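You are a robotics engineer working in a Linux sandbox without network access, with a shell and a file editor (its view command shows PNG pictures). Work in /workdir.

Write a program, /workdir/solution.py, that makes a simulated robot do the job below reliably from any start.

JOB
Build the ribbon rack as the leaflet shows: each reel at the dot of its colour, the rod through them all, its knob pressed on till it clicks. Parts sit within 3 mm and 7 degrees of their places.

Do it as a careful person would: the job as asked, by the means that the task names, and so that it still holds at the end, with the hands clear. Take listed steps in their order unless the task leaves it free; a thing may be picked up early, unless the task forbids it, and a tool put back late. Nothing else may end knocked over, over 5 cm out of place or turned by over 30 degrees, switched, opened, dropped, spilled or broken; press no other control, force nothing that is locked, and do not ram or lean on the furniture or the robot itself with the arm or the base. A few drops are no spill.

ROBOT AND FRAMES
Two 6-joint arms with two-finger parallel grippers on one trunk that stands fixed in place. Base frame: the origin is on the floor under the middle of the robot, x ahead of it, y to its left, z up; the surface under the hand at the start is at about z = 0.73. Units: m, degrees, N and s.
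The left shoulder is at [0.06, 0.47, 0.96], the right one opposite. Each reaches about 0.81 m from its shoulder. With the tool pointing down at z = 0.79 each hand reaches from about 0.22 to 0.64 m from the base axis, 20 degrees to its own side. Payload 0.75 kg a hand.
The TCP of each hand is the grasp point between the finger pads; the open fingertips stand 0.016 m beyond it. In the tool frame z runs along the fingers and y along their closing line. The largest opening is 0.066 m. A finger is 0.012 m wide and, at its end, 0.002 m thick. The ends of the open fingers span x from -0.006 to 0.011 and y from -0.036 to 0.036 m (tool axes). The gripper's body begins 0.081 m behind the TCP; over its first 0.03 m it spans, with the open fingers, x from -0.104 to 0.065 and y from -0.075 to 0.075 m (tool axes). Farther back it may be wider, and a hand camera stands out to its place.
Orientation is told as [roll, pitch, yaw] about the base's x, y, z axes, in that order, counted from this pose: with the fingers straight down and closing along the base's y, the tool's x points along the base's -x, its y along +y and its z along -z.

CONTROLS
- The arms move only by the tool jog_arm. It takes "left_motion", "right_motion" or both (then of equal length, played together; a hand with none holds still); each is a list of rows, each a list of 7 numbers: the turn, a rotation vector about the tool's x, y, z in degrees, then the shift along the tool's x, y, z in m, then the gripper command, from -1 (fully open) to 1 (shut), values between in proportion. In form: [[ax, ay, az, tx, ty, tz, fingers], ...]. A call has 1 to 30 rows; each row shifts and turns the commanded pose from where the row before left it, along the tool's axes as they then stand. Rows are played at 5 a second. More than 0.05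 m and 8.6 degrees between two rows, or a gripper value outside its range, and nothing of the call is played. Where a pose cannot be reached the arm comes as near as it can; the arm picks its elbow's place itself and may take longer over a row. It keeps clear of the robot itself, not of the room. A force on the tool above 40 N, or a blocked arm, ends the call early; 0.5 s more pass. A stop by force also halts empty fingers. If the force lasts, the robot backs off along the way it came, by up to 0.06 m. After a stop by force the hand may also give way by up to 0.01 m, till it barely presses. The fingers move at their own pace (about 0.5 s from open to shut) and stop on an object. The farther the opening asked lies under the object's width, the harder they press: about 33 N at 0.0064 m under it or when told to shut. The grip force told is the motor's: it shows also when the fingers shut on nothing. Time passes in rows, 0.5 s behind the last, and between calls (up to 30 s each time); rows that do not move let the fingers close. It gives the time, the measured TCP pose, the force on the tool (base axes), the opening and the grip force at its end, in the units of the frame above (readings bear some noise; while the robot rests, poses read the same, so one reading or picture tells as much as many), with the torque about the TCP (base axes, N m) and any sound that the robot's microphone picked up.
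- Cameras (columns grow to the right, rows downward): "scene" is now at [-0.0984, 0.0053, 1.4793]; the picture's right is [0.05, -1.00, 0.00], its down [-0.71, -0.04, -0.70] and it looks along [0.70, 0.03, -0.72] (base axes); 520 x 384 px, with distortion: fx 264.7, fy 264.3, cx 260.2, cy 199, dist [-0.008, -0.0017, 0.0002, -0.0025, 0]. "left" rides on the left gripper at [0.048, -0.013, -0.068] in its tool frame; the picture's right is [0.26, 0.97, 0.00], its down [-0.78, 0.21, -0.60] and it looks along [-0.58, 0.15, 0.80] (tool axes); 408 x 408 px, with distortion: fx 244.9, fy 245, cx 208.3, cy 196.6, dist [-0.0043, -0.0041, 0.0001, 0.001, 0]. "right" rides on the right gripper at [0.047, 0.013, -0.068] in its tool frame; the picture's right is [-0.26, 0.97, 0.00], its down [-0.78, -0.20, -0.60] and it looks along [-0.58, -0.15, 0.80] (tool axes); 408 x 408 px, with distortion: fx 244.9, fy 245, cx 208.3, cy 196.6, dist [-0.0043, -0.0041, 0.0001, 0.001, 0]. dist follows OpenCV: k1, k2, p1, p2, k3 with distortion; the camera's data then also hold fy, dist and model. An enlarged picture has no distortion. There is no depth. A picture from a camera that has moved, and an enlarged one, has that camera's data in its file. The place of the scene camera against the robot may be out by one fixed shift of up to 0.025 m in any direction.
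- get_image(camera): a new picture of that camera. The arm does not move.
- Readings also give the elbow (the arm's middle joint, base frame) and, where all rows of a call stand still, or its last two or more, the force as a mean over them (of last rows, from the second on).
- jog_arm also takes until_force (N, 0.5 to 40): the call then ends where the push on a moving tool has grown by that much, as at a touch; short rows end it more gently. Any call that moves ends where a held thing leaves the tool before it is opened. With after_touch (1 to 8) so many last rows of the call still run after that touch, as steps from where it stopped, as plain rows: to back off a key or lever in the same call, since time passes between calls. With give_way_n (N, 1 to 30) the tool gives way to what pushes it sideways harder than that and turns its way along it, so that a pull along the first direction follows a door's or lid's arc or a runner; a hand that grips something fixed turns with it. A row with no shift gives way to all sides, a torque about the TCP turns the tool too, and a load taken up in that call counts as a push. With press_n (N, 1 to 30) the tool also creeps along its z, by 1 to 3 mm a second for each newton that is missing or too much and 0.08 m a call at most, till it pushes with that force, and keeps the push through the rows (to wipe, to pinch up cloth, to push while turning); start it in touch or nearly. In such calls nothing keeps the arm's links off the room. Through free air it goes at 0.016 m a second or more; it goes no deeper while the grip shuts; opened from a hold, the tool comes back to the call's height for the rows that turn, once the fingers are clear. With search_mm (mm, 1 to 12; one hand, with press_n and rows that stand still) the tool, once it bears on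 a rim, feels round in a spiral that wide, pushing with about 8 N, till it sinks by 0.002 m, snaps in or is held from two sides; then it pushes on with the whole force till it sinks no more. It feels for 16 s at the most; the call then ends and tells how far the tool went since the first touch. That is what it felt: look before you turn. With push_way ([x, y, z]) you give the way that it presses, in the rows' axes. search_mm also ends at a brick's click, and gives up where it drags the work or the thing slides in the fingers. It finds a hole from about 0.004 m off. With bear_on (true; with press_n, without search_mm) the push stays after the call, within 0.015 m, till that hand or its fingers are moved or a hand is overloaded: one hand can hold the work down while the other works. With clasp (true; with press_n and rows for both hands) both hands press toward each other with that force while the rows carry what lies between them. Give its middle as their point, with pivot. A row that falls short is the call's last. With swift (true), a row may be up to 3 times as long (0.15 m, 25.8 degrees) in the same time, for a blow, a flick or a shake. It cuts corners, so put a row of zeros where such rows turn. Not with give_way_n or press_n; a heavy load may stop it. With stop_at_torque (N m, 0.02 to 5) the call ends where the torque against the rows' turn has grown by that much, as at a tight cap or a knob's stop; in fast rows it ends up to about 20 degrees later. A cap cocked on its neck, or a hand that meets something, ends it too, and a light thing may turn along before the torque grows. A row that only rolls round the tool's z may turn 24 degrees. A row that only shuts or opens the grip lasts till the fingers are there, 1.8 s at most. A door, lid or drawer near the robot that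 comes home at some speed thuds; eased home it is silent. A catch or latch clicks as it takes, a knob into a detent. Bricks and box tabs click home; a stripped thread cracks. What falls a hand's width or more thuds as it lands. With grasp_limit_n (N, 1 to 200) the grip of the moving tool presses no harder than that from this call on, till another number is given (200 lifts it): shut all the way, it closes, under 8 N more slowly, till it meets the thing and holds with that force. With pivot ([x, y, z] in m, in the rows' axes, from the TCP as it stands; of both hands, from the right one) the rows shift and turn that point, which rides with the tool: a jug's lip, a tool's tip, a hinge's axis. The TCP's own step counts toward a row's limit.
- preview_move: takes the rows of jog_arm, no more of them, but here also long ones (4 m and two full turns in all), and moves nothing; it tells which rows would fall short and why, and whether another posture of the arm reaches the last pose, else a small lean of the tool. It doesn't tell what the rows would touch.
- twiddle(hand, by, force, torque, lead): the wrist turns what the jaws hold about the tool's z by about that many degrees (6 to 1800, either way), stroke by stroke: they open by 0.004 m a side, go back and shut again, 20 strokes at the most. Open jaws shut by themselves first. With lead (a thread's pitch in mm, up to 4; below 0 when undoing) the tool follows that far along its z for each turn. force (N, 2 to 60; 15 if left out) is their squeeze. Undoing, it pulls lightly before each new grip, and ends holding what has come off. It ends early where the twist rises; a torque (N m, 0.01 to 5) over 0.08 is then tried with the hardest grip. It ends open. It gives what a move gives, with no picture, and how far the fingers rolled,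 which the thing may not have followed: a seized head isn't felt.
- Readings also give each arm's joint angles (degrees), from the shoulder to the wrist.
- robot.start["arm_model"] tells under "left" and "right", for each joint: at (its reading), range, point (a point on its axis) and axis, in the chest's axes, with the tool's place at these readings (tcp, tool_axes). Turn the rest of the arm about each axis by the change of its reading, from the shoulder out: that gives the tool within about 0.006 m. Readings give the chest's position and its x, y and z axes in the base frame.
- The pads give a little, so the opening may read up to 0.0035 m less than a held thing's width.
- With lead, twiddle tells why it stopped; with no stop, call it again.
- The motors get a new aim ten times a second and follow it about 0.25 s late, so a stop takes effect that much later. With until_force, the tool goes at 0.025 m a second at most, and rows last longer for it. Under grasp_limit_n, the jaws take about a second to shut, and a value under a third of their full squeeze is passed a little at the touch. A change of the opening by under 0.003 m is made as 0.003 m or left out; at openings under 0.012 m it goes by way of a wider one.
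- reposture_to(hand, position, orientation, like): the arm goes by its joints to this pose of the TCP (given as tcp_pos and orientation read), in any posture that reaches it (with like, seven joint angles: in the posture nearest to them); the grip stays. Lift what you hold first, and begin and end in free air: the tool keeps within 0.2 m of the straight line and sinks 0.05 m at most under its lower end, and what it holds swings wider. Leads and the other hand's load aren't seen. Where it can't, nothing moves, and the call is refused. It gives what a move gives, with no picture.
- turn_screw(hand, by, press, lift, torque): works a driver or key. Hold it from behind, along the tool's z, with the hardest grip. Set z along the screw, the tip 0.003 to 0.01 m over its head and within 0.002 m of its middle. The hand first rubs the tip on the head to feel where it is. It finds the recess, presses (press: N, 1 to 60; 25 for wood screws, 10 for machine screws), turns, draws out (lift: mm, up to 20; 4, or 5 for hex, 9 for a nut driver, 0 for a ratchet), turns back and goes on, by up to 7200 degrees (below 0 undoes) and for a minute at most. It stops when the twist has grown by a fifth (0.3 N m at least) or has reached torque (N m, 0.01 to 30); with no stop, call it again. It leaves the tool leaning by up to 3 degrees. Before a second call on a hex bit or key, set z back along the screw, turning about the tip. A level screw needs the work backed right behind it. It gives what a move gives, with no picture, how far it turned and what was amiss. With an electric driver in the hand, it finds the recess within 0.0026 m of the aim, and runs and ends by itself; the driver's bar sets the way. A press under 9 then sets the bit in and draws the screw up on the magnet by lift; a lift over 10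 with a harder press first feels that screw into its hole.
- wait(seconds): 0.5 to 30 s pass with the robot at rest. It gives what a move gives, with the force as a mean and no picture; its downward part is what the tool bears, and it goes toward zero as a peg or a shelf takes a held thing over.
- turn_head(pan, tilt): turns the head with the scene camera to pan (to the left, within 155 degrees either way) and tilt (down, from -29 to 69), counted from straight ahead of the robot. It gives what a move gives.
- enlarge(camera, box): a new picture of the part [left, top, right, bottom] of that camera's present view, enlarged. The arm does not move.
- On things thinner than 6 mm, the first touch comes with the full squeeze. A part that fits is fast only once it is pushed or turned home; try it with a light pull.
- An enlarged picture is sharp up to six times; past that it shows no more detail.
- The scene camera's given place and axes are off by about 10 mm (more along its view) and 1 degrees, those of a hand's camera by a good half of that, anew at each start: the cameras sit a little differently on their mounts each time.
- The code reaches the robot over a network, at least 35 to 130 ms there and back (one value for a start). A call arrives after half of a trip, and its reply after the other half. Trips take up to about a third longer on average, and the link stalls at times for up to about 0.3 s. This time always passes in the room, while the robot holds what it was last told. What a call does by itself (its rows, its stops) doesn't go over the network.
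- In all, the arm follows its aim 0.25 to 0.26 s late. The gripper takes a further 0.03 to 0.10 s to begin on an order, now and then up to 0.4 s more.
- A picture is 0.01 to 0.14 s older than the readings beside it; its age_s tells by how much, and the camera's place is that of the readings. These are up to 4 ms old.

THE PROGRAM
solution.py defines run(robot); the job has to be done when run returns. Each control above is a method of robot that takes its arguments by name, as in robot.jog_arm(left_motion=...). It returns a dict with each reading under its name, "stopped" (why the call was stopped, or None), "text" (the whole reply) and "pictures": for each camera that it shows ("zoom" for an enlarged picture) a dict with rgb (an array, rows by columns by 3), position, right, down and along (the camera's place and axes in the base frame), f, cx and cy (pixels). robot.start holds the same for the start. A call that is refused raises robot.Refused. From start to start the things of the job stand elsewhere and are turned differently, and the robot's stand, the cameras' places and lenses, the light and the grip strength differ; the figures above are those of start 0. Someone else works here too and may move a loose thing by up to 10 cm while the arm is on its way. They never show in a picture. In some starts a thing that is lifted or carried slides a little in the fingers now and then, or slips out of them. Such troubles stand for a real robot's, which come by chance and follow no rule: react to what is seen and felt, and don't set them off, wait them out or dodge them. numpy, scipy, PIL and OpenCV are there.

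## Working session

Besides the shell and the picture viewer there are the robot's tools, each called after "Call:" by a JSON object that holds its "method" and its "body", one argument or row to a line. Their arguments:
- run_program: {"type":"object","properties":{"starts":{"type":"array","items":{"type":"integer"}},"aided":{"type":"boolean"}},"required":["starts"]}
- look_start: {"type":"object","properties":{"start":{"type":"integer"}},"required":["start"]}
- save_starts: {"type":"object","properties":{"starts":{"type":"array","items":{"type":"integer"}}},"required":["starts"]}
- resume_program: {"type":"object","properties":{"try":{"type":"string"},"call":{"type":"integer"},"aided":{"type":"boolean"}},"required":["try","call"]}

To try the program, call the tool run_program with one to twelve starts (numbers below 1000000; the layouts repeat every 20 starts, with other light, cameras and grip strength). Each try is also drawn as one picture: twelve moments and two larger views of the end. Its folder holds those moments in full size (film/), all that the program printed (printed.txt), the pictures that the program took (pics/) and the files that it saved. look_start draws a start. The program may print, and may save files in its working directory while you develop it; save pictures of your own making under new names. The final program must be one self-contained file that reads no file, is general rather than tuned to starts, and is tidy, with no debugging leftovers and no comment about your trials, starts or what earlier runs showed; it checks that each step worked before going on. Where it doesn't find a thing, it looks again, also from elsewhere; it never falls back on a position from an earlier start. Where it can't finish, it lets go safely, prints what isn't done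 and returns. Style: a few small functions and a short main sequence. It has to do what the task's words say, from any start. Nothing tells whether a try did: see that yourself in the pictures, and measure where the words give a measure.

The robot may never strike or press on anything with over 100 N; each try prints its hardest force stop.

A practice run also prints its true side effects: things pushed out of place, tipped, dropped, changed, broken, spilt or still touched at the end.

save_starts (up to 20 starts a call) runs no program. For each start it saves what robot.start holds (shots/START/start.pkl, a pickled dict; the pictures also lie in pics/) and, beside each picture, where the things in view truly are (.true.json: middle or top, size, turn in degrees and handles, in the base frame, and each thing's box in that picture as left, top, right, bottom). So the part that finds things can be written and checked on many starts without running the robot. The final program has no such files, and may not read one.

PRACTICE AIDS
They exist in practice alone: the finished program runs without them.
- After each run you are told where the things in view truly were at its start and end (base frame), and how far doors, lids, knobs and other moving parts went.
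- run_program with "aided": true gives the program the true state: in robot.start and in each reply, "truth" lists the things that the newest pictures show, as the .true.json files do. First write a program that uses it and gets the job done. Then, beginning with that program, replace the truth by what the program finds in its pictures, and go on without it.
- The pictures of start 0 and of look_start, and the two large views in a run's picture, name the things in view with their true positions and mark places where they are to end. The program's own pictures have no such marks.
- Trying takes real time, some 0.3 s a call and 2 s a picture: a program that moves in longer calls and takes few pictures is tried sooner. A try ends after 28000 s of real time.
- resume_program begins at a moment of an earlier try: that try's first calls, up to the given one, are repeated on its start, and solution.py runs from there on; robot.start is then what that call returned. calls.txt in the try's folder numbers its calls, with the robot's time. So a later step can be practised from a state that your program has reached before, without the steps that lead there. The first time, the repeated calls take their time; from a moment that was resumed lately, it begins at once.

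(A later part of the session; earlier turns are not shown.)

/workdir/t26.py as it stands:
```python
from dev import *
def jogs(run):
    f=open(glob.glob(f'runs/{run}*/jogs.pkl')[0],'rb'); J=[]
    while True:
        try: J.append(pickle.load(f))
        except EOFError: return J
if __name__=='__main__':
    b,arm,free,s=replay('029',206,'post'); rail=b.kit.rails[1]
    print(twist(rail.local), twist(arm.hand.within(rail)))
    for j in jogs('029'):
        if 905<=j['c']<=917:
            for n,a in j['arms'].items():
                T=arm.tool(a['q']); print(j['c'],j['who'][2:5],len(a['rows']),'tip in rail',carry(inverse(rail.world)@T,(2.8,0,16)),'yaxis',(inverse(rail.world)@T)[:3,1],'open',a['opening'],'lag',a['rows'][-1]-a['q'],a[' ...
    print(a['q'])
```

```bash
cd /workdir; cat src/a_head.py src/g_plan.py src/z_main.py
```

```text
"""Builds the ribbon rack: ends, dividers, reels, rod, knob and rails, in the leaflet's order.

The arms' own readings are too coarse for the fits, so every grasp and placement is steered by
eye: 3-D models of the mat, the parts and the fingers are fitted to the edges in the pictures.
Lengths are in millimetres and angles in degrees, except where the robot's controls are called.
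"""
from collections import Counter, namedtuple
from contextlib import contextmanager, suppress
from functools import cache
from itertools import product

import cv2
import numpy as np
from scipy.ndimage import binary_erosion, median
from scipy.optimize import linear_sum_assignment
from scipy.spatial import ConvexHull
from scipy.spatial.transform import Rotation

X, Y, Z = np.eye(3)
RANDOM = np.random.default_rng(0)


class Stuck(Exception):
    """A step could not be done."""


class Missing(Exception):
    """A thing is not where it was thought to be."""

    def __init__(self, thing):
        super().__init__(thing.name)
        self.thing = thing


# ---------------------------------------------------------------- poses

def pose(at=(0, 0, 0), turn=(0, 0, 0)):
    """A 4 x 4 pose from a position and a rotation vector."""
    T = np.eye(4)
    T[:3, :3] = cv2.Rodrigues(np.radians(np.array(turn, float)))[0]
    T[:3, 3] = at
    return T


def turned(axis, angle):
    return pose(turn=np.asarray(axis) * angle)


def raised(T, height):
    return pose(height * Z) @ T


def backed(T, way):
    return T @ pose(-way * Z)


def inverse(T):
    out = np.eye(4)
    out[:3, :3] = T[:3, :3].T
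    out[:3, 3] = -T[:3, :3].T @ T[:3, 3]
    return out


def carry(T, points):
    return np.asarray(points, float) @ T[:3, :3].T + T[:3, 3]


def twist(T):
    """Position and rotation vector of a pose, as six numbers."""
    return np.r_[T[:3, 3], Rotation.from_matrix(T[:3, :3]).as_rotvec(degrees=True)]


def poses_from(steps):
    """Poses from rows of six numbers: position and rotation vector."""
    poses = np.tile(np.eye(4), (len(steps), 1, 1))
    poses[:, :3, :3] = Rotation.from_rotvec(steps[:, 3:], degrees=True).as_matrix()
    poses[:, :3, 3] = steps[:, :3]
    return poses


def variations(*ranges):
    """Poses for all combinations of six ranges, each given as (half its width, its step) or 0."""
    axes = [np.arange(-r[0], r[0] + 1e-6, r[1]) if r else [0.0] for r in ranges]
    return poses_from(np.stack(np.meshgrid(*axes), -1).reshape(-1, 6))


def between(A, B, share):
    step = twist(inverse(A) @ B) * share
    return A @ pose(step[:3], step[3:])


def apart(A, B):
    """The distance and the angle between two poses."""
    step = twist(inverse(A) @ B)
    return np.linalg.norm(step[:3]), np.linalg.norm(step[3:])


def unit(v):
    return v / np.maximum(np.linalg.norm(v, axis=-1, keepdims=True), 1e-9)


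# ---------------------------------------------------------------- choosing grips and ways

Way = namedtuple('Way', 'cost arm grip turn place landing')


@cache
def hand_bulks(opening):
    """The fingers, and the palm both at a grip and drawn back from it."""
    return Bulk(finger_pair(opening)), Bulk([Body('palm', palm_shape(), local=pose(-way * Z)) for way in (0, 35)])


def stance(arm, poses, opening, others, slack=0):
    """The cost and the number of the best of these hand poses that is in reach and leaves room, less the slack."""
    fingers, palm = hand_bulks(opening)
    costs = np.where(poses[:, 2, 2] < -0.2, arm.strain(poses), np.inf) + 0.5 * np.abs(poses[:, 2, 1])
    best = np.inf, 0
    for k in np.argsort(costs):
        if costs[k] >= best[0]:
            break
        room = palm.gap(poses[k], others)
        if room > 2:
            room = min(room, 2.5 * (fingers.gap(poses[k], others, 5) + slack))
        if room > 2 and costs[k] + 6 / room - 0.5 < best[0]:
            best = costs[k] + 6 / room - 0.5, k
    return best


def first_leg(bench, part, goal, stops, grips, spare=(), slack=0):
    """The first leg of the easiest way to the goal, by stops where the part changes hands or grips if need be."""
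    others, places = bench.surroundings(part), [part, goal, *stops]
    holds = [(arm, grip, n >= len(grips))
             for arm in bench.arms if not arm.held for n, grip in enumerate([*grips, *spare])]
    stances = np.array([[stance(arm, at.world @ part.turns @ grip.pose, grip.opening, others, slack * (at is part))
                         for arm, grip, _ in holds] for at in places])
    extra = [[np.inf if is_spare and place.parent is bench.kit.base else grip.cost + 1.5 for _, grip, is_spare in holds]
             for place in places]
    extra += np.array([[0 if place is part else place.cost] for place in places])
    legs = stances[:, None, :, 0] + (stances[..., 0] + extra)[None]
    legs[:, 0] = np.inf
    to_go = np.where(np.arange(len(places)) == 1, 0, np.inf)
    for _ in range(4):
        to_go = np.minimum(to_go, (legs.min(2) + to_go).min(1))
    costs = legs[0] + to_go[:, None]
    place, hold = np.unravel_index(costs.argmin(), costs.shape)
    (arm, grip, _), (taking, setting) = holds[hold], part.turns[stances[[0, place], hold, 1].astype(int)]
    return Way(costs.min(), arm, grip, taking, places[place], places[place].world @ setting @ grip.pose)


def on_the_spot(bench, part, grips):
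    """The easiest of these grips on a part that stays where it is."""
    way = first_leg(bench, part, Place(part.parent, part.local), (), grips)
    if way.cost == np.inf:
        raise Stuck(f'no hand can get at the {part.name}')
    return way


def room_map(bench, part):
    """For each millimetre of the mat and a rim round it, the distance to the nearest other thing or edge."""
    free = np.pad(np.ones((348, 898), np.uint8), 1)
    for thing in set(bench.things) - {part, bench.kit.mat}:
        for solid in thing.solids:
            pixels = carry(thing.within(bench.kit.mat), solid.corners)[:, 1::-1] + (450, 175)
            cv2.fillConvexPoly(free, cv2.convexHull(pixels.astype(np.int32)), 0)
    return cv2.distanceTransform(free, cv2.DIST_L2, 3)


def clearings(bench, part):
    """The roomiest spot in each field of the mat where the part can rest, or a rail can tip onto its broad side."""
    standing, lying, on_edge = ((0, 0, 0), 0, 2), ((90, 0, 0), 0, 2), ((0, 90, 0), 0, 3)
    tipping, rolling = ((0, 48, 0), 5, 2), ((0, 0, 0), 0, 8)
    postures = {'end': (standing, lying), 'divider': (standing, lying, on_edge), 'knob': (lying, rolling),
                'rail': (tipping if abs(part.world[2, 0]) > 0.7 else standing,)}
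    room, cloud, places = room_map(bench, part), Bulk([part], part.world).cloud, []
    fields = [np.mgrid[x:x + 100:10, y:y + 100:10].reshape(2, -1).T for x in (-135, -35) for y in range(-395, 395, 100)]
    for tilt, height, cost in postures.get(part.name, (standing,)):
        for T in distinct(part, np.array([turned(Z, yaw) @ pose(turn=tilt) for yaw in range(0, 360, 45)]), 8):
            T = pose(-carry(T, part.middle) * (1, 1, 0) + (height - carry(T, cloud)[:, 2].min()) * Z) @ T
            for spots in fields:
                pixels = np.clip(spots[:, None] + carry(T, cloud)[:, :2] + (175, 450), 0, (349, 899)).astype(int)
                gaps = room[pixels[..., 0], pixels[..., 1]].min(1)
                best = (np.minimum(gaps, 35) - np.linalg.norm(spots, axis=1) / 8).argmax()
                if gaps[best] >= 10:
                    places.append(Place(bench.kit.mat, pose((*spots[best], 0)) @ T, cost))
    return [place for place in places if not part.sits(place)]


def plan(bench, part, goal, stops):
    """How to take the part next and where to set it; one that lies awkwardly goes by way of the mat."""
    way = first_leg(bench, part, goal, stops, part.grips)
    for slack, bearable in (1, 14), (2.5, 99), (6, 99):
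        if way.cost > bearable:
            way = first_leg(bench, part, goal, stops + clearings(bench, part), part.grips, part.spare, slack)
    if way.cost == np.inf:
        raise Stuck(f'no hand can bring the {part.name} to its place')
    return way


def clear_path(bench, arm, T):
    """Joint angles along the lowest way to T that keeps the hand and its load clear."""
    moving = arm.bodies + ([arm.held] if arm.held else [])
    hand = Bulk(moving, arm.hand.world)
    others = Bulk([body for body in bench.bodies + [bench.trunk] if body not in moving + arm.limbs])
    needed = min(hand.gap(P, others, 20) for P in (arm.hand.local, T)) * 0.8
    paths = []
    for lift in (0, 25, 50, 80, 120, 170):
        stops = [raised(arm.hand.local, lift), raised(T, lift), T] if lift else [T]
        stops = [arm.q] + [arm.joints(arm.within_reach(P)) for P in stops]
        path = np.vstack([arm.arc(a, b) for a, b in zip(stops, stops[1:])])
        room = min(hand.gap(arm.tool(q), others, 20) for q in np.vstack([path, (path[1:] + path[:-1]) / 2]))
        paths.append((room, path))
        if room >= needed:
            break
    return max(paths, key=lambda path: path[0])[1]


# ---------------------------------------------------------------- the job

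Step = namedtuple('Step', 'part goal stops')


def calibrate(bench, arm):
    """Shows the hand's camera the fingers, at two openings and before various things, till its mount is known."""
    shots = []
    for heading, tilt in (0, 35), (-30, 20), (10, 55), (-60, 35):
        travel(bench, arm, bench.kit.mat.world @ post((-20, arm.side * 200, 170), arm.side * heading, tilt))
        for width in 28, FULL_OPENING:
            arm.set_fingers(width)
            shots.append((arm.camera.view(), finger_pair(arm.opening, arm.hand)))
        if bench.calibrate(arm, shots):
            return


def survey(bench):
    """Finds the mat, the base and the leaflet, and learns how the cameras sit and how the arms' readings err."""
    if not bench.find_mat():
        travel_both(bench, {arm: post((330, arm.side * 480, 1020), 0, 10) for arm in bench.arms})
        if not bench.find_mat():
            raise Stuck('the mat was not found')
    bench.find_base()
    for arm in bench.arms:
        calibrate(bench, arm)
        for (x, y, z), heading, tilt in ((-20, 200, 170), 0, 10), ((40, 330, 160), -90, 20), ((-40, 300, 170), -40, 20):
            travel(bench, arm, bench.kit.mat.world @ post((x, arm.side * y, z), arm.side * heading, tilt))
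            bench.look(arm)
    locate_base(bench)
    bench.find_leaflet()


def colour_costs(bench, spots, middle):
    """For each spot, which is a list of solids, how unlike each paint it looks."""
    costs, seen = np.zeros((len(spots), len(PAINTS))), np.zeros(len(spots))
    for x, y, heading in ((-110, 0, 0), (-70, 50, -30), (-70, -50, 30), (-140, 30, 0), (-30, 90, -60)):
        travel(bench, bench.left, post(middle + (x, y, 150), heading, 10))
        bench.look(bench.left, {bench.kit.base: SLIDING}, [(bench.head, middle, 300)])
        for sighting in (Sighting(view, bench.bodies) for view in bench.views):
            for k, spot in enumerate(spots):
                shows = binary_erosion(np.isin(sighting.solid, [id(solid) for solid in spot]))
                costs[k] += np.minimum(sighting.unlike[shows], 0.7).sum(0)
                seen[k] += shows.sum()
        if seen.min() > 8:
            break
    if (seen <= 8).sum() > len(spots) // 6:
        raise Stuck('the colours could not be seen')
    return costs / np.maximum(seen, 8)[:, None]


def share_colours(costs):
    return [COLOURS[k] for k in linear_sum_assignment(costs[:, COLOURS])[1]]


def match_reels(bench):
    """Returns the reels in the order of the dots that have their colours, and whether the base is turned round."""
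    kit = bench.kit
    ribbons = [[solid for solid in reel.solids if solid.paint == DOT] for reel in kit.reels]
    colours = share_colours(colour_costs(bench, ribbons, np.mean([reel.world[:3, 3] for reel in kit.reels], 0)))
    for ribbon, colour in zip(ribbons, colours):
        for solid in ribbon:
            solid.paint = colour
    dots = [solid for solid in kit.base.solids if solid.paint == DOT]
    costs = colour_costs(bench, [[dot] for dot in dots], carry(kit.base.world, BASE_TOP * Z))
    row = (costs[:, WOOD] - costs[:, COLOURS].min(1)).reshape(6, 2).sum(0).argmax()
    for dot, blank, colour in zip(dots[row::2], dots[1 - row::2], share_colours(costs[row::2])):
        dot.paint, blank.paint = colour, WOOD
    return [kit.reels[colours.index(dot.paint)] for dot in dots[row::2]], row == 1


def leaflet_steps(kit, reels, turned_round):
    """The leaflet's steps in two stages; the second one locks in the parts of the first."""
    slots = [kit.on_base(0, slot_y(k), SLOT_FLOOR) for k in (6, 0, 5, 4, 3, 2, 1)]
    bays = [kit.on_base(0, slot_y(k + 0.5), AXLE) for k in range(6)]
    standing = [Step(plate, slot, slots) for plate, slot in zip(kit.ends + kit.dividers, slots)]
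    standing += [Step(reel, bay, bays) for reel, bay in zip(reels, bays)]
    rests = [Place(kit.mat, kit.rod.local @ turned(Z, turn)) for turn in (0, 180)]
    rod = Step(kit.rod, kit.on_base(0, -1, AXLE - 1, 180 * turned_round), rests)
    knob = Step(kit.knob, kit.on_base(0, 116, AXLE - 1, 180 * turned_round), [])
    return standing + [rod], [knob] + [Step(rail, kit.on_base(x, 0, 48), []) for rail, x in zip(kit.rails, (50, -50))]


def open_steps(steps):
    return [step for step in steps if not getattr(step.part, 'clicked', step.part.sits(step.goal))]


def advance(bench, step):
    """Brings a part one leg nearer to its goal."""
    if step.part is bench.kit.knob and step.part.sits(step.goal, 9, 15):
        return press_home(bench)
    others = [part for part in bench.kit.parts if part is not step.part]
    stops = [stop for stop in step.stops if not any(part.sits(stop, 8, 180) for part in others)]
    way = plan(bench, step.part, step.goal, stops)
    take(bench, step.part, way)
    put(bench, way.arm, way.place)
    if way.place is step.goal:
        for arm in bench.arms:
            arm.setbacks.clear()


def inspect(bench):
    """Looks over the rack from both sides and from above; raises Missing for a part that is no longer in it."""
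    base = bench.kit.base
    parts = [part for part in bench.kit.parts if part.parent is base]
    before = [part.local for part in parts]
    rise(bench)
    travel_both(bench, {arm: base.world @ post((-110, arm.side * 190, 150), -arm.side * 60, 15) for arm in bench.arms})
    bench.check(bench.right, {base: SLIDING})
    closely = [(camera, carry(base.world, (0, 0, AXLE)), 300) for camera in (bench.head, bench.right.camera)]
    bench.check(bench.left, {base: SLIDING, **dict.fromkeys(parts, RESTING)}, closely)
    restore(parts, before)


def work(bench, steps):
    """Works at the first open step till none is left, and makes good what goes wrong on the way."""
    parts, effort, trouble = [step.part for step in steps], Counter(), None
    while max(effort.values(), default=0) < 24:
        part = next((step.part for step in open_steps(steps)), None)
        effort[part] += 1
        try:
            recover(bench)
            if not (left := open_steps(steps)):
                return inspect(bench)
            if left[0].part in (bench.kit.rod, bench.kit.rails[0]):
                inspect(bench)
            draw_base(bench)
            advance(bench, left[0])
        except Missing as missing:
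            bench.lost.append(missing.thing if missing.thing in parts else bench.kit.base)
            trouble = f'the {missing} keeps going astray'
        except Stuck as stuck:
            effort[part] += 5
            trouble = stuck
        else:
            continue
        if effort[part] > 5:
            for arm in bench.arms:
                arm.setbacks.append(arm.hand.local)
    raise Stuck(trouble)


def withdraw(bench):
    """Puts down whatever is still held and takes the hands clear."""
    for put_down, arm in product((set_aside, leave), bench.arms):
        with suppress(Stuck, Missing):
            if arm.held:
                put_down(bench, arm)
    with suppress(Stuck, Missing):
        rise(bench)
        step_aside(bench)


def run(robot):
    bench, stages = Bench(robot), []
    try:
        survey(bench)
        stages = leaflet_steps(bench.kit, *match_reels(bench))
        for steps in stages:
            work(bench, steps)
    except Stuck as trouble:
        left = Counter(step.part.name for steps in stages for step in open_steps(steps))
        undone = ', '.join(f'{n} x {name}' for name, n in left.items()) or 'not known'
        print(f'Stopped: {trouble}. Not in place: {undone}.')
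    finally:
        withdraw(bench)
```

```bash
cd /workdir; cat src/f_eyes.py src/b_shapes.py
```

```text
# ---------------------------------------------------------------- looking

# How far a body may have shifted and turned along its own axes since it was last seen.
RESTING, SLIDING = [1.5, 1.5, 1.5, 1, 1, 1], [1.5, 1.5, 0, 0, 0, 0.7]
IN_HAND, STEADY = [1.5, 0.4, 1.5, 1, 2, 1], [0.5, 0.5, 0.5, 0.1, 0.1, 0.1]


class Bench:
    """The robot, the kit and what is known of where everything is."""

    def __init__(self, robot):
        self.kit = Kit()
        reading = robot.wait(seconds=0.5)
        self.left, self.right = self.arms = Arm(robot, 'left', 1, reading), Arm(robot, 'right', -1, reading)
        self.left.mate, self.right.mate = self.right, self.left
        self.head = Camera(robot, 'scene')
        self.trunk = Body('trunk', [box((-200, 165), (-560, 560), (700, 835), 'unknown', 500)])
        self.views, self.lost = [], []

    @property
    def things(self):
        return [thing for thing in self.kit.things if thing not in self.lost]

    @property
    def bodies(self):
        arms = [body for arm in self.arms for body in arm.bodies + arm.limbs]
        return [self.kit.table, self.kit.leaflet] + self.things + arms

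    def surroundings(self, *but):
        return Bulk([body for body in [self.trunk, self.kit.table, self.kit.leaflet] + self.things if body not in but])

    def find_mat(self):
        """Sweeps the head's picture for the laid-out mat, from several heights; returns whether it was found."""
        kit, view, tries = self.kit, self.head.view(), []
        bodies, laid_out = [self.trunk, kit.table] + kit.things, [kit.mat, kit.holders] + kit.parts
        free, middle = {kit.mat: [20, 20, 0, 0, 0, 3], self.head: [3, 3, 10, 1, 1, 1]}, pose((430, 0, MAT_HEIGHT))
        for height in range(-60, 61, 20):
            restore(free, (middle, raised(self.head.given, height)))
            for shifts, turns, width in ((200, 8), (8, 4), 4), ((16, 2), (3, 1), 2):
                slides = kit.mat.local @ variations(shifts, shifts, 0, 0, 0, turns)
                sweep(view, bodies, laid_out, kit.mat, slides, width)
            fit = Fit([view], bodies, free, laid_out, (7, 4, 3))
            tries.append((fit.agreement()[0], [body.local for body in free]))
        share, best = max(tries, key=lambda t: t[0])
        restore(free, best)
        return share > 0.45

    def find_base(self):
        """Sweeps a closer picture for the base; returns whether it was found."""
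        base, before = self.kit.base, self.kit.base.local
        rack = [thing for thing in self.things if thing.rides_on(base)]
        view = self.head.close_view(base.world[:3, 3], 650)
        Fit([view], self.bodies, {self.head: [1, 1, 1, 0.2, 0.2, 0.2]}, [self.kit.mat, self.kit.holders], (7, 4, 3))
        for shifts, turns, width in ((120, 5), (36, 4), 4), ((12, 1.5), (6, 1), 2.5):
            sweep(view, self.bodies, rack, base, base.local @ variations(shifts, shifts, 0, 0, 0, turns), width)
        share, total = Fit([view], self.bodies, {base: [5, 5, 0, 0, 0, 3]}, rack, (7, 4, 3)).agreement(base)
        if share < 0.65 or total < 40:
            base.local = before
        return base.local is not before

    def find_leaflet(self):
        """Sweeps for the leaflet behind the mat; unless it is found, it counts as standing right at the mat's edge."""
        leaflet, nearest = self.kit.leaflet, self.kit.leaflet.local
        view, leaflet.local = self.head.close_view(leaflet.world[:3, 3], 750), pose(55 * X) @ nearest
        for ranges, width in (((72, 6), (160, 8), (20, 2)), 4), (((12, 2), (16, 2), (3, 1)), 2.5):
            slides = leaflet.local @ variations(*ranges[:2], 0, 0, 0, ranges[2])
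            sweep(view, self.bodies, [leaflet], leaflet, slides, width)
        if Fit([view], self.bodies, {leaflet: [5, 5, 0, 0, 0, 3]}, [leaflet], (7, 4, 3)).agreement()[0] < 0.4:
            leaflet.local = nearest

    def calibrate(self, arm, shots):
        """Finds how the hand's camera sits from (view, fingers) pairs; returns whether the last two bear it out."""
        walls = [box((-900, 900), (-900, 900), (300, 310), 'white', 500),
                 box((-310, -300), (-900, 900), (-900, 900), 'white', 500)]
        backdrop, camera = [Body('backdrop', walls, arm.hand)], arm.camera
        shifted, tries = variations((18, 2), (18, 2), (18, 2), 0, 0, 0) @ camera.given, []
        for (view, fingers), width in product(shots, (9, 5)):
            camera.local = camera.given
            sweep(view, fingers + backdrop, fingers, camera, shifted, width)
            Fit([view], fingers + backdrop, {camera: [6, 6, 6, 0.5, 0.5, 0.5]}, fingers)
            score = sum(sweep(v, f + backdrop, f, camera, camera.local[None], 2) for v, f in shots)
            tries.append((score, camera.local))
        camera.local = max(tries, key=lambda t: t[0])[1]
        fits = [Fit([v], f + backdrop, {camera: [1, 1, 1, 0.2, 0.2, 0.2]}, f, (3,)) for v, f in shots[-2:]]
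        return all(fit.agreement()[0] > 0.8 for fit in fits)

    def look(self, arm, free={}, closely=()):
        """Fits the hand and the free things to a new picture and to close views, given as (camera, point, width)."""
        view, spread = arm.camera.view(), arm.spread()
        if spread[3:].max() > 1.5:
            turns = arm.camera.local @ variations(0, 0, 0, (10, 1), (10, 1), (6, 2)) @ inverse(arm.camera.local)
            sweep(view, self.bodies, self.things, arm.hand, arm.hand.local @ turns, 5)
        self.views = [view] + [camera.close_view(point, width) for camera, point, width in closely]
        carriers = {arm.hand: spread, **{camera.parent or camera: STEADY for camera, _, _ in closely}}
        Fit(self.views, self.bodies, carriers, [thing for thing in self.things if thing is not arm.held], (12, 7))
        carriers[arm.hand] = np.minimum(spread, 2)
        fit = Fit(self.views, self.bodies, {**carriers, **free}, self.things, (7, 4, 3))
        for body in free:
            fit = self.regain(fit, {**carriers, **free}, body, arm.held if body is arm.grasp else body)
        if fit.agreement()[0] > 0.5:
            arm.learn(fit.covariance[:6, :6])
            self.trunk.local = between(self.left.stand, self.right.stand, 0.5)
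        else:
            arm.reckon()
        return fit

    def regain(self, fit, free, body, thing):
        """Sweeps for a thing that fits badly and may have slid, at rest or in the fingers; returns the best fit."""
        share, total = fit.agreement(thing)
        if share > 0.45 or total < 20:
            return fit
        if body is thing:
            at = pose(carry(body.local, body.middle))
            slides = at @ variations((15, 1.5), (15, 1.5), 0, 0, 0, (12, 1.5)) @ inverse(at) @ body.local
        else:
            slides = variations((12, 1.5), 0, (12, 1.5), 0, (30, 2), 0) @ body.local
        before = [b.local for b in free]
        tries = [(max(share + 0.2, 0.5), fit, before)]
        for view in self.views:
            sweep(view, self.bodies, [thing], body, slides, 3)
            fit = Fit(self.views, self.bodies, free, self.things, (7, 4, 3))
            share, found = fit.agreement(thing)
            tries.append((share * min(1, 1.5 * found / total), fit, [b.local for b in free]))
            restore(free, before)
        _, fit, best = max(tries, key=lambda t: t[0])
        restore(free, best)
        return fit

    def check(self, arm, free, closely=()):
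        """Looks, and raises Missing if the base or another of the free things is not there."""
        before = [body.local for body in free]
        fit = self.look(arm, free, closely)
        for thing in self.things:
            if thing in free and fit.denies(thing):
                restore(free, before)
                raise Missing(thing)
        return fit


def restore(bodies, locals_):
    for body, local in zip(bodies, locals_):
        body.local = local


def sunk(poses, points):
    """How far these points, at each of these poses in the mat's frame, would lie under the mat or the table."""
    at = points @ np.swapaxes(poses[..., :3, :3], -1, -2) + poses[..., None, :3, 3]
    beside = (np.abs(at[..., :2]) > (163, 438)).any(-1)
    return np.maximum(0, (-at[..., 2] - MAT_THICKNESS * beside).max(-1))


def likely_poses(part, skin, sightings, guesses):
    """The poses of a part that the sightings bear out best, from the guesses, random hints and their turnings."""
    to_middle, back = pose(part.middle), pose(-part.middle)
    faces = poses_from(np.c_[np.zeros((24, 3)), Rotation.create_group('O').as_rotvec(degrees=True)])

    def support(poses, points):
        depth = sunk(inverse(part.parent.world) @ poses, skin[:60, :3])
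        return sum(sighting.support(skin[:points], poses) for sighting in sightings) - np.maximum(depth - 4, 0) / 10

    def climb(poses):
        for scale in np.geomspace(6, 0.5, 14):
            steps = RANDOM.normal(size=(len(poses), 24, 6)) * (RANDOM.random((len(poses), 24, 6)) < 0.6)
            steps[:, 0] = 0
            steps *= scale * np.r_[1, 1, 1, np.full(3, 130 / part.size)]
            tries = poses[:, None] @ to_middle @ poses_from(steps.reshape(-1, 6)).reshape(-1, 24, 4, 4) @ back
            scores = support(tries.reshape(-1, 4, 4), int(150 + 150 / scale)).reshape(-1, 24)
            poses = tries[np.arange(len(poses)), scores.argmax(1)]
        return poses[np.argsort(-support(poses, 2000))]

    yaws = poses_from(np.outer(RANDOM.uniform(0, 360, 4000), np.eye(6)[5]))
    leans = poses_from(np.outer(np.maximum(RANDOM.uniform(-45, 45, 4000), 0), np.eye(6)[3]))
    seeds = np.vstack([sighting.hints(skin, yaws @ leans @ faces[RANDOM.integers(24, size=4000)])
                       for sighting in sightings])
    poses = climb(np.vstack([guesses, distinct(part, seeds[np.argsort(-support(seeds, 60))[:600]], 40)]))
    for _ in range(2):
        turnings = distinct(part, poses, 2)[:, None] @ to_middle @ faces @ back
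        poses = climb(distinct(part, np.vstack([poses[:12], *turnings]), 40))
    return distinct(part, climb(poses[:12]), 6)


def distinct(part, poses, most):
    """The first of these poses, leaving out those that look like an earlier one."""
    kept = poses[:1]
    for T in poses[1:]:
        misses = (np.linalg.inv(kept) @ T)[:, None] @ part.turns
        alike = (np.trace(misses, axis1=2, axis2=3) > 3.9) & (np.linalg.norm(misses[..., :3, 3], axis=2) < 10)
        if not alike.any():
            kept = np.vstack([kept, [T]])
        if len(kept) == most:
            break
    return kept


def best_fit(bench, part, skin, sightings, poses):
    """Fits the part's edges from each of these poses and keeps the best; returns how sure that is, from 0 to 1."""
    bulk, others, tries = Bulk([part], part.world), bench.surroundings(part), []
    for T in poses:
        part.local = inverse(part.parent.world) @ T
        for reaches in (12, 7), (7, 4, 3):
            fit = Fit(bench.views, bench.bodies + [part], {part: [4, 4, 4, 10, 10, 10]}, [part], reaches)
        share, total = fit.agreement(faint=True)
        sunk_or_afloat = max(0, sunk(part.local, part.corners) - 1, bulk.gap(part.world, others, 30) - 4)
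        sureness = share * total / (total + 30) - sunk_or_afloat / 10
        support = sum(sighting.support(skin, part.world[None])[0] for sighting in sightings[-6:])
        tries.append((sureness + support / 4, sureness * (support > 0.3), part.local))
    _, sureness, part.local = max(tries, key=lambda t: t[0])
    part.local = raised(part.local, sunk(part.local, part.corners))
    return sureness


# ---------------------------------------------------------------- shapes

PAINTS = {
    'unknown': (128, 128, 128), 'hole': (128, 128, 128), 'dot': (128, 128, 128), 'mat': (69, 74, 87),
    'wood': (179, 137, 91), 'brown': (92, 60, 43), 'black': (45, 38, 34), 'slot': (55, 39, 23),
    'white': (172, 152, 132), 'steel': (178, 162, 149), 'red': (167, 58, 50), 'pink': (195, 114, 124),
    'yellow': (205, 156, 53), 'green': (76, 114, 69), 'blue': (66, 82, 130), 'purple': (114, 70, 117),
}
PAINT_NAMES = list(PAINTS)
PAINT_LOGS = np.log(np.array(list(PAINTS.values())) + 25)
UNKNOWN, HOLE, DOT, MAT, WOOD, BROWN, BLACK = range(7)


class Solid:
    """A convex piece of one colour, with points along its edges."""

    def __init__(self, corners, paint, spacing=1.5):
        corners = np.array(corners, float)
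        hull = ConvexHull(corners)
        self.paint = PAINT_NAMES.index(paint)
        self.corners = corners[hull.vertices]
        self.planes = hull.equations[np.unique(hull.equations.round(4) + 0.0, axis=0, return_index=True)[1]]
        self.middle = (corners.min(0) + corners.max(0)) / 2
        self.radius = np.linalg.norm(corners - self.middle, axis=1).max()
        edges = []
        for i, face in enumerate(hull.simplices):
            for k, j in enumerate(hull.neighbors[i]):
                first, second = hull.equations[i, :3], hull.equations[j, :3]
                if j < i or first @ second > 0.9999:
                    continue
                a, b = corners[np.delete(face, k)]
                length = np.linalg.norm(b - a)
                if length > 0.5:
                    n = int(np.ceil(length / spacing))
                    points = a + np.outer((np.arange(n) + 0.5) / n, b - a)
                    edges.append(np.c_[points, np.tile(np.r_[(b - a) / length, first, second], (n, 1))])
        self.edges = np.vstack(edges)
        self.cloud = np.vstack([self.corners, self.edges[:, :3]])
        self.cloud = self.cloud[np.unique(np.floor(self.cloud / 4), axis=0, return_index=True)[1]]

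    def hit(self, eye, rays):
        """Distances along the rays to the solid, and the faces that they meet."""
        slope = rays @ self.planes[:, :3].T
        with np.errstate(divide='ignore', invalid='ignore'):
            t = -(self.planes[:, :3] @ eye + self.planes[:, 3]) / slope
        entries = np.where(slope < 0, t, -np.inf)
        face = entries.argmax(1)
        near = entries[np.arange(len(rays)), face]
        far = np.where(slope >= 0, t, np.inf).min(1)
        return np.where((near < far) & (near > 0), near, np.inf), face


def box(xs, ys, zs, paint, spacing=1.5):
    return Solid([(x, y, z) for x in xs for y in ys for z in zs], paint, spacing)


def prism(outline, ys, paint):
    """An outline in x and z, drawn out along y."""
    return Solid([(x, y, z) for x, z in outline for y in ys], paint)


def lathe(profile, paint, axis='y', at=(0, 0, 0), sides=32):
    """A round piece from (place along the axis, radius) pairs."""
    a = (np.arange(sides) + 0.5) * 2 * np.pi / sides
    grow = 2 / (1 + np.cos(np.pi / sides))
    points = np.vstack([np.c_[r * grow * np.cos(a), np.full(sides, s), r * grow * np.sin(a)] for s, r in profile])
    return Solid((points if axis == 'y' else points[:, [0, 2, 1]]) + at, paint)


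class Body:
    """A rigid thing that rides on its parent."""

    def __init__(self, name, solids=(), parent=None, local=None):
        self.name, self.parent = name, parent
        self.local = np.eye(4) if local is None else local
        self.solids = list(solids)
        drawn = [s.edges for s in self.solids if s.paint != UNKNOWN]
        self.edges = np.vstack(drawn) if drawn else np.zeros((0, 12))
        self.middles = np.array([s.middle for s in self.solids]).reshape(-1, 3)
        self.radii = np.array([s.radius for s in self.solids])

    @property
    def world(self):
        return self.local if self.parent is None else self.parent.world @ self.local

    def within(self, other):
        return inverse(other.world) @ self.world

    def ride_on(self, parent):
        self.local, self.parent = self.within(parent), parent

    def rides_on(self, other):
        return self is other or (self.parent is not None and self.parent.rides_on(other))


def cast(bodies, frame, rays):
    """Distance, paint, face normal and id of the solids that rays from a frame's origin meet."""
    rays = unit(rays)
    depth, normal = np.full(len(rays), np.inf), np.zeros((len(rays), 3))
    paint, owner = np.full(len(rays), UNKNOWN), np.zeros(len(rays), np.int64)
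    for body in bodies:
        T = inverse(body.world) @ frame
        eye, local = T[:3, 3], rays @ T[:3, :3].T
        offsets = body.middles - eye
        grazing = (offsets ** 2).sum(1) - body.radii ** 2
        near = offsets @ local.T > np.where(grazing > 0, np.sqrt(np.abs(grazing)), -np.inf)[:, None]
        for solid, mask in zip(body.solids, near):
            which = np.flatnonzero(mask)
            if len(which):
                t, face = solid.hit(eye, local[which])
                closer = t < depth[which]
                which = which[closer]
                depth[which], paint[which], owner[which] = t[closer], solid.paint, id(solid)
                normal[which] = solid.planes[face[closer], :3] @ T[:3, :3]
    return depth, paint, normal, owner


class Bulk:
    """Bodies frozen in one frame, to measure how near they come to others."""

    def __init__(self, bodies, frame=np.eye(4)):
        placed = [(inverse(frame) @ body.world, solid) for body in bodies for solid in body.solids]
        self.planes = [solid.planes @ inverse(T) for T, solid in placed]
        self.middles = np.array([carry(T, solid.middle) for T, solid in placed])
        self.radii = np.array([solid.radius for _, solid in placed])
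        self.corners = np.vstack([carry(T, solid.corners[::len(solid.corners) // 24 + 1]) for T, solid in placed])
        self.cloud = np.vstack([carry(T, solid.cloud) for T, solid in placed])

    def distance(self, points, most):
        squares = (points ** 2).sum(1) - 2 * self.middles @ points.T + (self.middles ** 2).sum(1)[:, None]
        near = squares < (self.radii[:, None] + most) ** 2
        for k in np.flatnonzero(near.any(1)):
            most = min(most, (points[near[k]] @ self.planes[k][:, :3].T + self.planes[k][:, 3]).max(1).min())
        return most

    def gap(self, T, other, most=12):
        """The distance to the other bulk when this one's frame is at T, up to `most`."""
        return self.distance(carry(inverse(T), other.cloud), other.distance(carry(T, self.corners), most))
```

```bash
cd /workdir; cat exp/r0.py exp/r12.py r.sh t53.py; cat t76.py; cat t54.py
```

```text
def resumed(robot,run,n,call,shut=()):
    import glob
    def load(name):
        f=open(glob.glob(f'/workdir/runs/{run}*/{name}.pkl')[0],'rb'); out=[]
        while True:
            try: out.append(pickle.load(f))
            except EOFError: return out
    b=Bench(robot); E=every(b); s=[s for s in load('states') if s['n']==n][0]
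    for x,T,p,ps in zip(E,s['post'],s['parent'],s['paints']):
        if not any(x in a.bodies+a.limbs for a in b.arms): x.local=T.copy(); x.parent=E[p] if p>=0 else None
        for so,q in zip(x.solids,ps): so.paint=q
    for a,e,h in zip(b.arms,s['errors'],s['held']):
        a.errors=e.copy(); a.doubt=np.diag([.1,.1,.1,.2,.2,.3,1,1,.5,.1])**2; a.held=E[h] if h>=0 else None; a.reckon()
        js=[j['arms'][a.name] for j in load('jogs') if j['c']<=call and a.name in j['arms']]
        if js and np.abs(js[-1]['rows'][-1]-a.q).max()<3: a.aim=js[-1]['rows'][-1].copy()
        a.width=0 if a.held or a.name in shut else a.opening
    return b
def reels_of(kit):
    dots=[s for s in kit.base.solids if s.paint in COLOURS]
    return [[r for r in kit.reels if any(s.paint==d.paint for s in r.solids)][0] for d in dots]
def run(robot):
    b=resumed(robot,'057_start232',89,374); kit=b.kit
    steps=leaflet_steps(kit,reels_of(kit),False)[0][:7]
    b.lost.append(open_steps(steps)[0].part)
    rise(b); step_aside(b); b.find_leaflet()
    try: work(b,steps)
    except Stuck as e: print('stuck',e)
    withdraw(b)
#!/bin/sh
cd /workdir; cat src/z_main.py exp/r0.py exp/$1.py > /tmp/u.py; ./d.sh /tmp/u.py
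from dev import *
import time
from multiprocessing import Pool
mats=pickle.load(open('mats.pkl','rb'))
def one(n):
    rev=n in (1,3,19)
    b=Bench(Fake(n)); kit=b.kit; kit.mat.local=mats[n][0]; kit.base.local=pose((56,8*np.sign(mats[n][1][1,3]),0)); t=time.time()
    reels=[kit.reels[k] for k in (4,0,5,2,3,1)]
    out='%d mat %s: '%(n,twist(kit.mat.local)[[0,1,5]].round(0)); tr=Bulk([b.trunk])
    for step in sum(leaflet_steps(kit,reels[::-1] if rev else reels,rev),[]):
        part=step.part; out+=' '+part.name[:3]
        for _ in range(5):
            stops=[p for p in step.stops if not any(q.sits(p,8,180) for q in kit.parts if q is not part)]
            try: w=plan(b,part,step.goal,stops)
            except Stuck: out+='XXXX'; break
            H=part.world@w.turn@w.grip.pose; f,p=hand_bulks(w.grip.opening)
            g=min(min(x.gap(T,tr,30) for x in (f,p)) for T in (H,w.landing))
            out+='%s%.0f%s%s'%(w.arm.name[0].upper(),w.cost,'m'*(w.place.parent is kit.mat),'(T%.0f)'%g if g<22 else '')
            part.parent,part.local=w.place.parent,w.place.local
            if part.sits(step.goal): break
    return out+' %.0fs'%(time.time()-t)
with Pool(4) as p:
    for o in p.imap(one,range(20)): print(o,flush=True)
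from t26 import *
for d in sorted(glob.glob('runs/0[456]*_start*')):
    if not os.path.exists(d+'/log.txt'): continue
    L=open(d+'/log.txt').read(); hits={int(m[0]):m[1] for m in re.findall(r'TEXT (\d+) .*?(passed its limit at \d+|blocked|out of reach)',L)}
    if not hits: continue
    C=Counter((hits[j['c']][:7],'<'.join(j['who'][1:5])) for j in jogs(d.split('/')[1]) if j['c'] in hits and 'squeeze' not in j['who'][:2])
    if C: print(d[5:],dict(C))
from t26 import *
run,n,c0,c1=sys.argv[1],*map(int,sys.argv[2:5])
b,arm,free,s=replay(run,n,'post'); base=b.kit.base
print('errors',arm.errors, 'base',twist(base.world))
for j in jogs(run):
    if c0<=j['c']<=c1:
        for nm,a in j['arms'].items():
            ar=b.left if nm=='left' else b.right
            T=inverse(base.world)@ar.tool(a['q']); print(j['c'],nm[0],j['who'][2:4],len(a['rows']),'tip',carry(T,(2.8,0,16)).round(1),'z',T[:3,2].round(2),'x',T[:3,0].round(2),'open %.1f'%a['opening'],'q',a['q'].round(1),'lag',(a['rows'][-1]-a['q']).round(1),a['force'])
```

```bash
cd /workdir; python3 t76.py; grep -n "passed its limit" runs/066_start516/log.txt | cut -c1-330 | head -12
```

```text
041_start40 {('blocked', 'run<<module><_run_code<_run_module_as_main'): 1}
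042_start40 {('blocked', 'run<<module><_run_code<_run_module_as_main'): 6}
043_start40 {('blocked', 'run<<module><_run_code<_run_module_as_main'): 5}
055_start304 {('out of ', 'follow<glide<grasp<g'): 18, ('out of ', 'follow<glide<settle<grasp'): 54}
055_start324 {('out of ', 'follow<glide<settle<grasp'): 3, ('out of ', 'follow<glide<grasp<g'): 1, ('out of ', 'follow<glide<lift<put'): 2}
060_start257 {('passed ', 'set_fingers<grasp<g<take'): 1}
066_start516 {('passed ', 'follow<glide<straddle<grasp'): 20, ('passed ', 'follow<glide<settle<straddle'): 66}
159:   TEXT 491 stopped in row 5 (left hand): the force on the tool passed its limit at 50 N (the readings are from after the stop); the commanded pose is now the measured one
161:   TEXT 493 stopped in row 5 (left hand): the force on the tool passed its limit at 46 N (the readings are from after the stop); the commanded pose is now the measured one
162:   TEXT 494 stopped in row 5 (left hand): the force on the tool passed its limit at 48 N (the readings are from after the stop); the commanded pose is now the measured one
163:   TEXT 495 stopped in row 4 (left hand): the force on the tool passed its limit at 48 N (the readings are from after the stop); the commanded pose is now the measured one
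164:   TEXT 496 stopped in row 5 (left hand): the force on the tool passed its limit at 51 N (the readings are from after the stop); the commanded pose is now the measured one
165:   TEXT 497 stopped in row 4 (left hand): the force on the tool passed its limit at 46 N (the readings are from after the stop); the commanded pose is now the measured one
166:   TEXT 498 stopped in row 5 (left hand): the force on the tool passed its limit at 52 N (the readings are from after the stop); the commanded pose is now the measured one
167:   TEXT 499 stopped in row 4 (left hand): the force on the tool passed its limit at 48 N (the readings are from after the stop); the commanded pose is now the measured one
168:   TEXT 500 stopped in row 5 (left hand): the force on the tool passed its limit at 49 N (the readings are from after the stop); the commanded pose is now the measured one
169:   TEXT 501 stopped in row 4 (left hand): the force on the tool passed its limit at 48 N (the readings are from after the stop); the commanded pose is now the measured one
170:   TEXT 502 stopped in row 5 (left hand): the force on the tool passed its limit at 50 N (the readings are from after the stop); the commanded pose is now the measured one
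171:   TEXT 503 stopped in row 5 (left hand): the force on the tool passed its limit at 47 N (the readings are from after the stop); the commanded pose is now the measured one
```

```bash
cd /workdir; cat exp/debug.py; cat t26.py | head -60; grep -n "PLAN\|LOST\|MISSING\|STUCK\|plan\|locate" runs/066_start516/log.txt | cut -c1-220 | sed -n 1,70p
```

```text
# ---- debugging wrappers (practice only)
import sys,time,pickle,traceback
PICS=[0]; STATES=open('states.pkl','wb'); JOGS=open('jogs.pkl','wb'); LAST=[None]; FINDS=open('finds.pkl','wb')
def every(b): return [b.kit.table]+b.kit.things+[x for a in b.arms for x in a.bodies+a.limbs]+[b.head]+[x for a in b.arms for x in (a.camera,a.grasp)]+[b.kit.leaflet]
np.set_printoptions(precision=1,suppress=True,linewidth=220,floatmode='fixed')
SHOT=[0]; CALLS=[0]; LOGF=open('log.txt','w'); T0=time.time()
def log(*a): print(*a,file=LOGF,flush=True)
def shot(name,fit,sc=1.25):
    ims=[]
    for m in fit.marks:
        v=m.view; k=sc*408/max(v.size)
        im=cv2.resize(v.rgb.clip(0,255).astype(np.uint8),None,fx=k,fy=k,interpolation=cv2.INTER_CUBIC)
        px=v.project(m.in_camera()); ok=(m.weight>0.1)&(np.abs(m.misses())<1.2)
        for p,g in zip(px,ok): cv2.circle(im,tuple(np.round(((p+0.5)*k-0.5)*16).astype(int)),13,(0,255,0) if g else (255,0,255),-1,cv2.LINE_AA,4)
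        ims.append(cv2.copyMakeBorder(im,0,max(0,510-im.shape[0]),0,0,0)[:510])
    if ims: cv2.imwrite('s%03d_%s.jpg'%(SHOT[0],name),np.hstack(ims)[...,::-1],[cv2.IMWRITE_JPEG_QUALITY,85])
class Counting:
    def __init__(s,r): s.r=r; s.start=r.start; s.Refused=r.Refused
    def __getattr__(s,n):
        def f(**k):
            CALLS[0]+=1; r=getattr(s.r,n)(**k)
            PICS[0]+=len(r.get('pictures',()))
            if r.get('truth'): LAST[0]=r['truth']
            extra=[l for l in r['text'].split('\n') if n in('jog_arm','wait') and not l.startswith(('t:','left_','right_','chest','head','stops so far','left joints','right joints'))and 'joints allow' not in l]
            if extra and any(e.strip() for e in extra): log('   TEXT',CALLS[0],' | '.join(extra)[:300])
            return r
        return f
_jog=jog
def jog(aims,**kw):
    before={a.name:(a.q.copy(),a.aim.copy()) for a in aims}
    r=_jog(aims,**kw); who=[sys._getframe(k).f_code.co_name for k in range(1,6) ]
    pickle.dump(dict(c=CALLS[0],t=r['t'],who=who,arms={a.name:dict(q0=before[a.name][0],aim0=before[a.name][1],rows=np.array(v),q=a.q.copy(),mate=a.mate.q.copy(),force=r[a.name+'_wrist_force'],held=a.held and a.held.name,opening=a.opening) for a,v in aims.items()}),JOGS); JOGS.flush()
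    if len(aims)==2: log('   both c%d'%CALLS[0],r['left_wrist_force'],r['right_wrist_force'],r.get('heard'),r['stopped'])
    return r
_look=Bench.look
def look(self,arm,free={},*a,**k):
    before={b:b.local.copy() for b in [arm.hand,*free]}
    E=every(self); pre=[b.local.copy() for b in E]; pic=PICS[0]; spread=arm.spread()
    fit=_look(self,arm,free,*a,**k)
    pickle.dump(dict(n=SHOT[0]+1,pic=pic,arm=arm.name,pre=pre,post=[b.local.copy() for b in E],parent=[E.index(b.parent) if b.parent else -1 for b in E],spread=spread,lost=[E.index(b) for b in self.lost],
        errors=[x.errors.copy() for x in self.arms],free={E.index(b):v for b,v in free.items()},cams=[v.camera.name for v in self.views],paints=[[s.paint for s in b.solids] for b in E],held=[E.index(x.held) if x.held else -1 for x in self.arms]),STATES); STATES.flush()
    SHOT[0]+=1; fr=sys._getframe(1); job=None
    while fr.f_code.co_name in('look','check'):
        if isinstance(fr.f_locals.get('self'),Delivery): job=fr.f_locals['self']
        fr=fr.f_back
    who=fr.f_code.co_name
    s='  s%03d c%d %s %s %.2f'%(SHOT[0],CALLS[0],who,arm.name[0],fit.agreement()[0])
    for b,T in before.items():
        t=twist(inverse(T)@b.local); shown=arm.held if b is arm.grasp else b
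        s+=' | %s %.1f/%.1f'%(b.name,np.linalg.norm(t[:3]),np.linalg.norm(t[3:]))
        if b is not arm.hand and shown is not None: s+=' (%.2f %d)'%fit.agreement(shown)
    if job: s+=' miss %s'%np.r_[job.miss(),job.part.miss(job.place)[3:]]
    log(s); shot(who,fit); return fit
Bench.look=look
def traced(name,say,owner=None):
    f=getattr(owner,name) if owner else globals()[name]
    def g(*a,**k):
        try: r=f(*a,**k)
        except (Stuck,Missing) as e:
            log('!!',name,'c%d %ds'%(CALLS[0],time.time()-T0),type(e).__name__,e); raise
        s=say(r,*a)
        if s is not None: log(name,'c%d %ds'%(CALLS[0],time.time()-T0),s)
        return r
    if owner: setattr(owner,name,g)
    else: globals()[name]=g
def where(p): return '%s %s'%(p.parent.name,twist(p.local))
traced('plan',lambda w,b,p,*a:'%s cost %.1f'%(p.name,w.cost)+' %s tilt %d across %d at %s -> %s'%(w.arm.name,np.degrees(np.arccos(-w.grip.pose[2,2])),w.grip.across,w.grip.pose[:3,3],where(w.place)))
traced('grasp',lambda r,b,p,w:'%s open %.1f grip err %s'%(p.name,w.arm.opening,twist(inverse(p.world@w.turn@w.grip.pose)@w.arm.hand.world)))
traced('put',lambda r,b,a,pl:'%s base %s'%([(p.name,p.miss(pl)) for p in b.kit.parts if p.sits(pl,10,30)],twist(b.kit.base.local)[[0,1,5]]))
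traced('colour_costs',lambda r,b,spots,m:' '.join('%s%.2f/%.2f'%(PAINT_NAMES[COLOURS[c[COLOURS].argmin()]][:2],c[COLOURS].min(),c[WOOD]) for c in r))
traced('match_reels',lambda r,b:'%s %s'%([b.kit.reels.index(x) for x in r[0]],r[1]))
traced('draw_base',lambda r,b:None)
traced('find_base',lambda r,b:'%s %s'%(r,twist(b.kit.base.local)[[0,1,5]]),Bench)
traced('find_leaflet',lambda r,b:'%s'%twist(b.kit.leaflet.local)[[0,1,5]],Bench)
traced('find_mat',lambda r,b:'%s %s'%(r,twist(b.kit.mat.local)[[0,1,5]]),Bench)
traced('calibrate',lambda r,b,a,v:'%s %s'%(r,a.camera.local[:3,3]),Bench)
traced('press_home',lambda r,b:'ok %s'%where(b.kit.knob))
traced('inspect',lambda r,*a:'ok')
traced('set_aside',lambda r,*a:'ok')
traced('locate_part',lambda r,b,p:'%s %s world middle %s'%(p.name,where(p),carry(p.world,p.middle)))
traced('work',lambda r,*a:'ok')
def truth(name):
    return [(t.get('name'),t.get('middle'),t.get('turn')) for t in LAST[0] or () if name in str(t.get('name'))]
_confirm=best_fit
def best_fit(bench,part,skin,sightings,poses):
    r=_confirm(bench,part,skin,sightings,poses); T=part.local
    fit=Fit(bench.views,bench.bodies+[part],{part:[.01]*6},[part],(3,)); part.local=T
    SHOT[0]+=1; shot('confirm',fit); log('  s%03d confirm %ds %.2f (%.2f %d) %s'%(SHOT[0],time.time()-T0,r,*fit.agreement(),where(part)),carry(part.world,part.middle)); pickle.dump(dict(n=SHOT[0],truth=LAST[0],part=every(bench).index(part),ok=r,local=part.local),FINDS); FINDS.flush(); return r
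_run=run
def run(robot):
    try: _run(Counting(robot))
    except Exception: log(traceback.format_exc()); raise
    log('END c%d %ds'%(CALLS[0],time.time()-T0))
from dev import *
def jogs(run):
    f=open(glob.glob(f'runs/{run}*/jogs.pkl')[0],'rb'); J=[]
    while True:
        try: J.append(pickle.load(f))
        except EOFError: return J
if __name__=='__main__':
    b,arm,free,s=replay('029',206,'post'); rail=b.kit.rails[1]
    print(twist(rail.local), twist(arm.hand.within(rail)))
    for j in jogs('029'):
        if 905<=j['c']<=917:
            for n,a in j['arms'].items():
                T=arm.tool(a['q']); print(j['c'],j['who'][2:5],len(a['rows']),'tip in rail',carry(inverse(rail.world)@T,(2.8,0,16)),'yaxis',(inverse(rail.world)@T)[:3,1],'open',a['opening'],'lag',a['rows'][-1]-a['q'],a['force'])
    print(a['q'])
19:plan c39 64s end cost 8.5 right tilt 35 across 6 at [-6.9  0.0 44.7] -> base [ 0.0 34.0 20.0  0.0  0.0  0.0]
30:plan c72 133s end cost 3.7 left tilt 42 across 6 at [-8.6  0.0 43.8] -> base [  0.0 102.0  20.0   0.0   0.0   0.0]
41:plan c108 195s end cost 4.9 right tilt 0 across 6 at [ 2.8  0.0 46.0] -> base [   0.0 -102.0   20.0    0.0    0.0    0.0]
52:plan c147 263s divider cost 5.3 right tilt 50 across 6 at [-10.5   0.0  42.4] -> base [ 0.0 68.0 20.0  0.0  0.0  0.0]
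63:plan c180 327s divider cost 5.1 right tilt 50 across 6 at [-10.5   0.0  42.4] -> base [ 0.0 34.0 20.0  0.0  0.0  0.0]
74:plan c214 384s divider cost 4.3 right tilt 19 across 6 at [-2.8  0.0 46.0] -> base [ 0.0  0.0 20.0  0.0  0.0  0.0]
85:plan c248 443s divider cost 4.1 right tilt 19 across 6 at [-2.8  0.0 46.0] -> base [  0.0 -34.0  20.0   0.0   0.0   0.0]
96:plan c290 511s divider cost 3.7 right tilt 10 across 6 at [-0.0  0.0 46.2] -> base [  0.0 -68.0  20.0   0.0   0.0   0.0]
107:plan c331 577s reel cost 6.8 left tilt 15 across 54 at [0.0 0.5 8.5] -> base [ 0.0 51.0 60.0  0.0  0.0  0.0]
119:plan c372 634s reel cost 3.6 right tilt 24 across 54 at [-0.0 -0.7  8.4] -> base [  0.0 -85.0  60.0   0.0   0.0   0.0]
131:plan c413 686s reel cost 6.7 left tilt 32 across 54 at [0.0 6.6 5.3] -> base [  0.0 -51.0  60.0   0.0   0.0   0.0]
143:plan c451 745s reel cost 4.5 left tilt 24 across 54 at [-0.0 -0.7  8.4] -> base [  0.0 -17.0  60.0   0.0   0.0   0.0]
151:  s105 c477 locate_part r 0.90 | hand 0.7/0.1
152:  s106 c481 locate_part l 0.87 | hand 0.8/0.2
153:  s107 c485 locate_part l 0.90 | hand 0.6/0.1
155:locate_part c485 798s reel mat [ 85.6 399.4  18.0 -62.2  79.1 -99.2] world middle [487.4 366.3 757.0]
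156:plan c485 799s reel cost 5.0 left tilt 32 across 54 at [-0.0 -1.9  8.3] -> base [  0.0 -17.0  60.0   0.0   0.0   0.0]
206:  s114 c542 locate_part r 0.87 | hand 0.8/0.2
207:  s115 c546 locate_part l 0.88 | hand 0.8/0.2
208:  s116 c550 locate_part l 0.91 | hand 1.0/0.1
210:locate_part c550 889s reel mat [  85.5  399.4   18.0  -47.6   89.9 -112.9] world middle [487.3 366.3 757.0]
211:plan c550 890s reel cost 5.3 left tilt 32 across 54 at [-0.0 -1.9  8.3] -> base [  0.0 -17.0  60.0   0.0   0.0   0.0]
261:  s123 c605 locate_part r 0.87 | hand 1.0/0.2
262:  s124 c609 locate_part l 0.89 | hand 0.8/0.2
263:  s125 c613 locate_part l 0.92 | hand 0.9/0.1
265:locate_part c613 990s reel mat [ 85.5 399.4  18.0  49.0  93.3  74.3] world middle [487.3 366.3 757.0]
266:plan c613 991s reel cost 5.6 left tilt 32 across 54 at [0.0 6.6 5.3] -> base [  0.0 -17.0  60.0   0.0   0.0   0.0]
278:plan c650 1052s reel cost 3.7 left tilt 24 across 54 at [-0.0 -0.7  8.4] -> base [ 0.0 17.0 60.0  0.0  0.0  0.0]
290:plan c694 1112s reel cost 3.3 left tilt 24 across 54 at [-0.0 -0.7  8.4] -> base [ 0.0 51.0 60.0  0.0  0.0  0.0]
302:plan c733 1163s reel cost 2.8 left tilt 15 across 54 at [0.0 0.5 8.5] -> base [ 0.0 85.0 60.0  0.0  0.0  0.0]
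317:plan c779 1237s rod cost 2.6 right tilt 25 across 22 at [  -0.0 -116.3    9.3] -> base [ 0.0 -1.0 59.0  0.0  0.0  0.0]
343:plan c870 1410s knob cost 4.7 left tilt 40 across 22 at [-0.0  7.2 11.8] -> base [  0.0 116.0  59.0   0.0   0.0   0.0]
372:plan c970 1631s rail cost 5.8 right tilt 14 across 12 at [ -0.0 -78.9  14.0] -> base [50.0  0.0 48.0  0.0  0.0  0.0]
384:plan c1014 1704s rail cost 3.9 right tilt 14 across 12 at [ -0.0 -40.9  14.0] -> base [-50.0   0.0  48.0   0.0   0.0   0.0]
```

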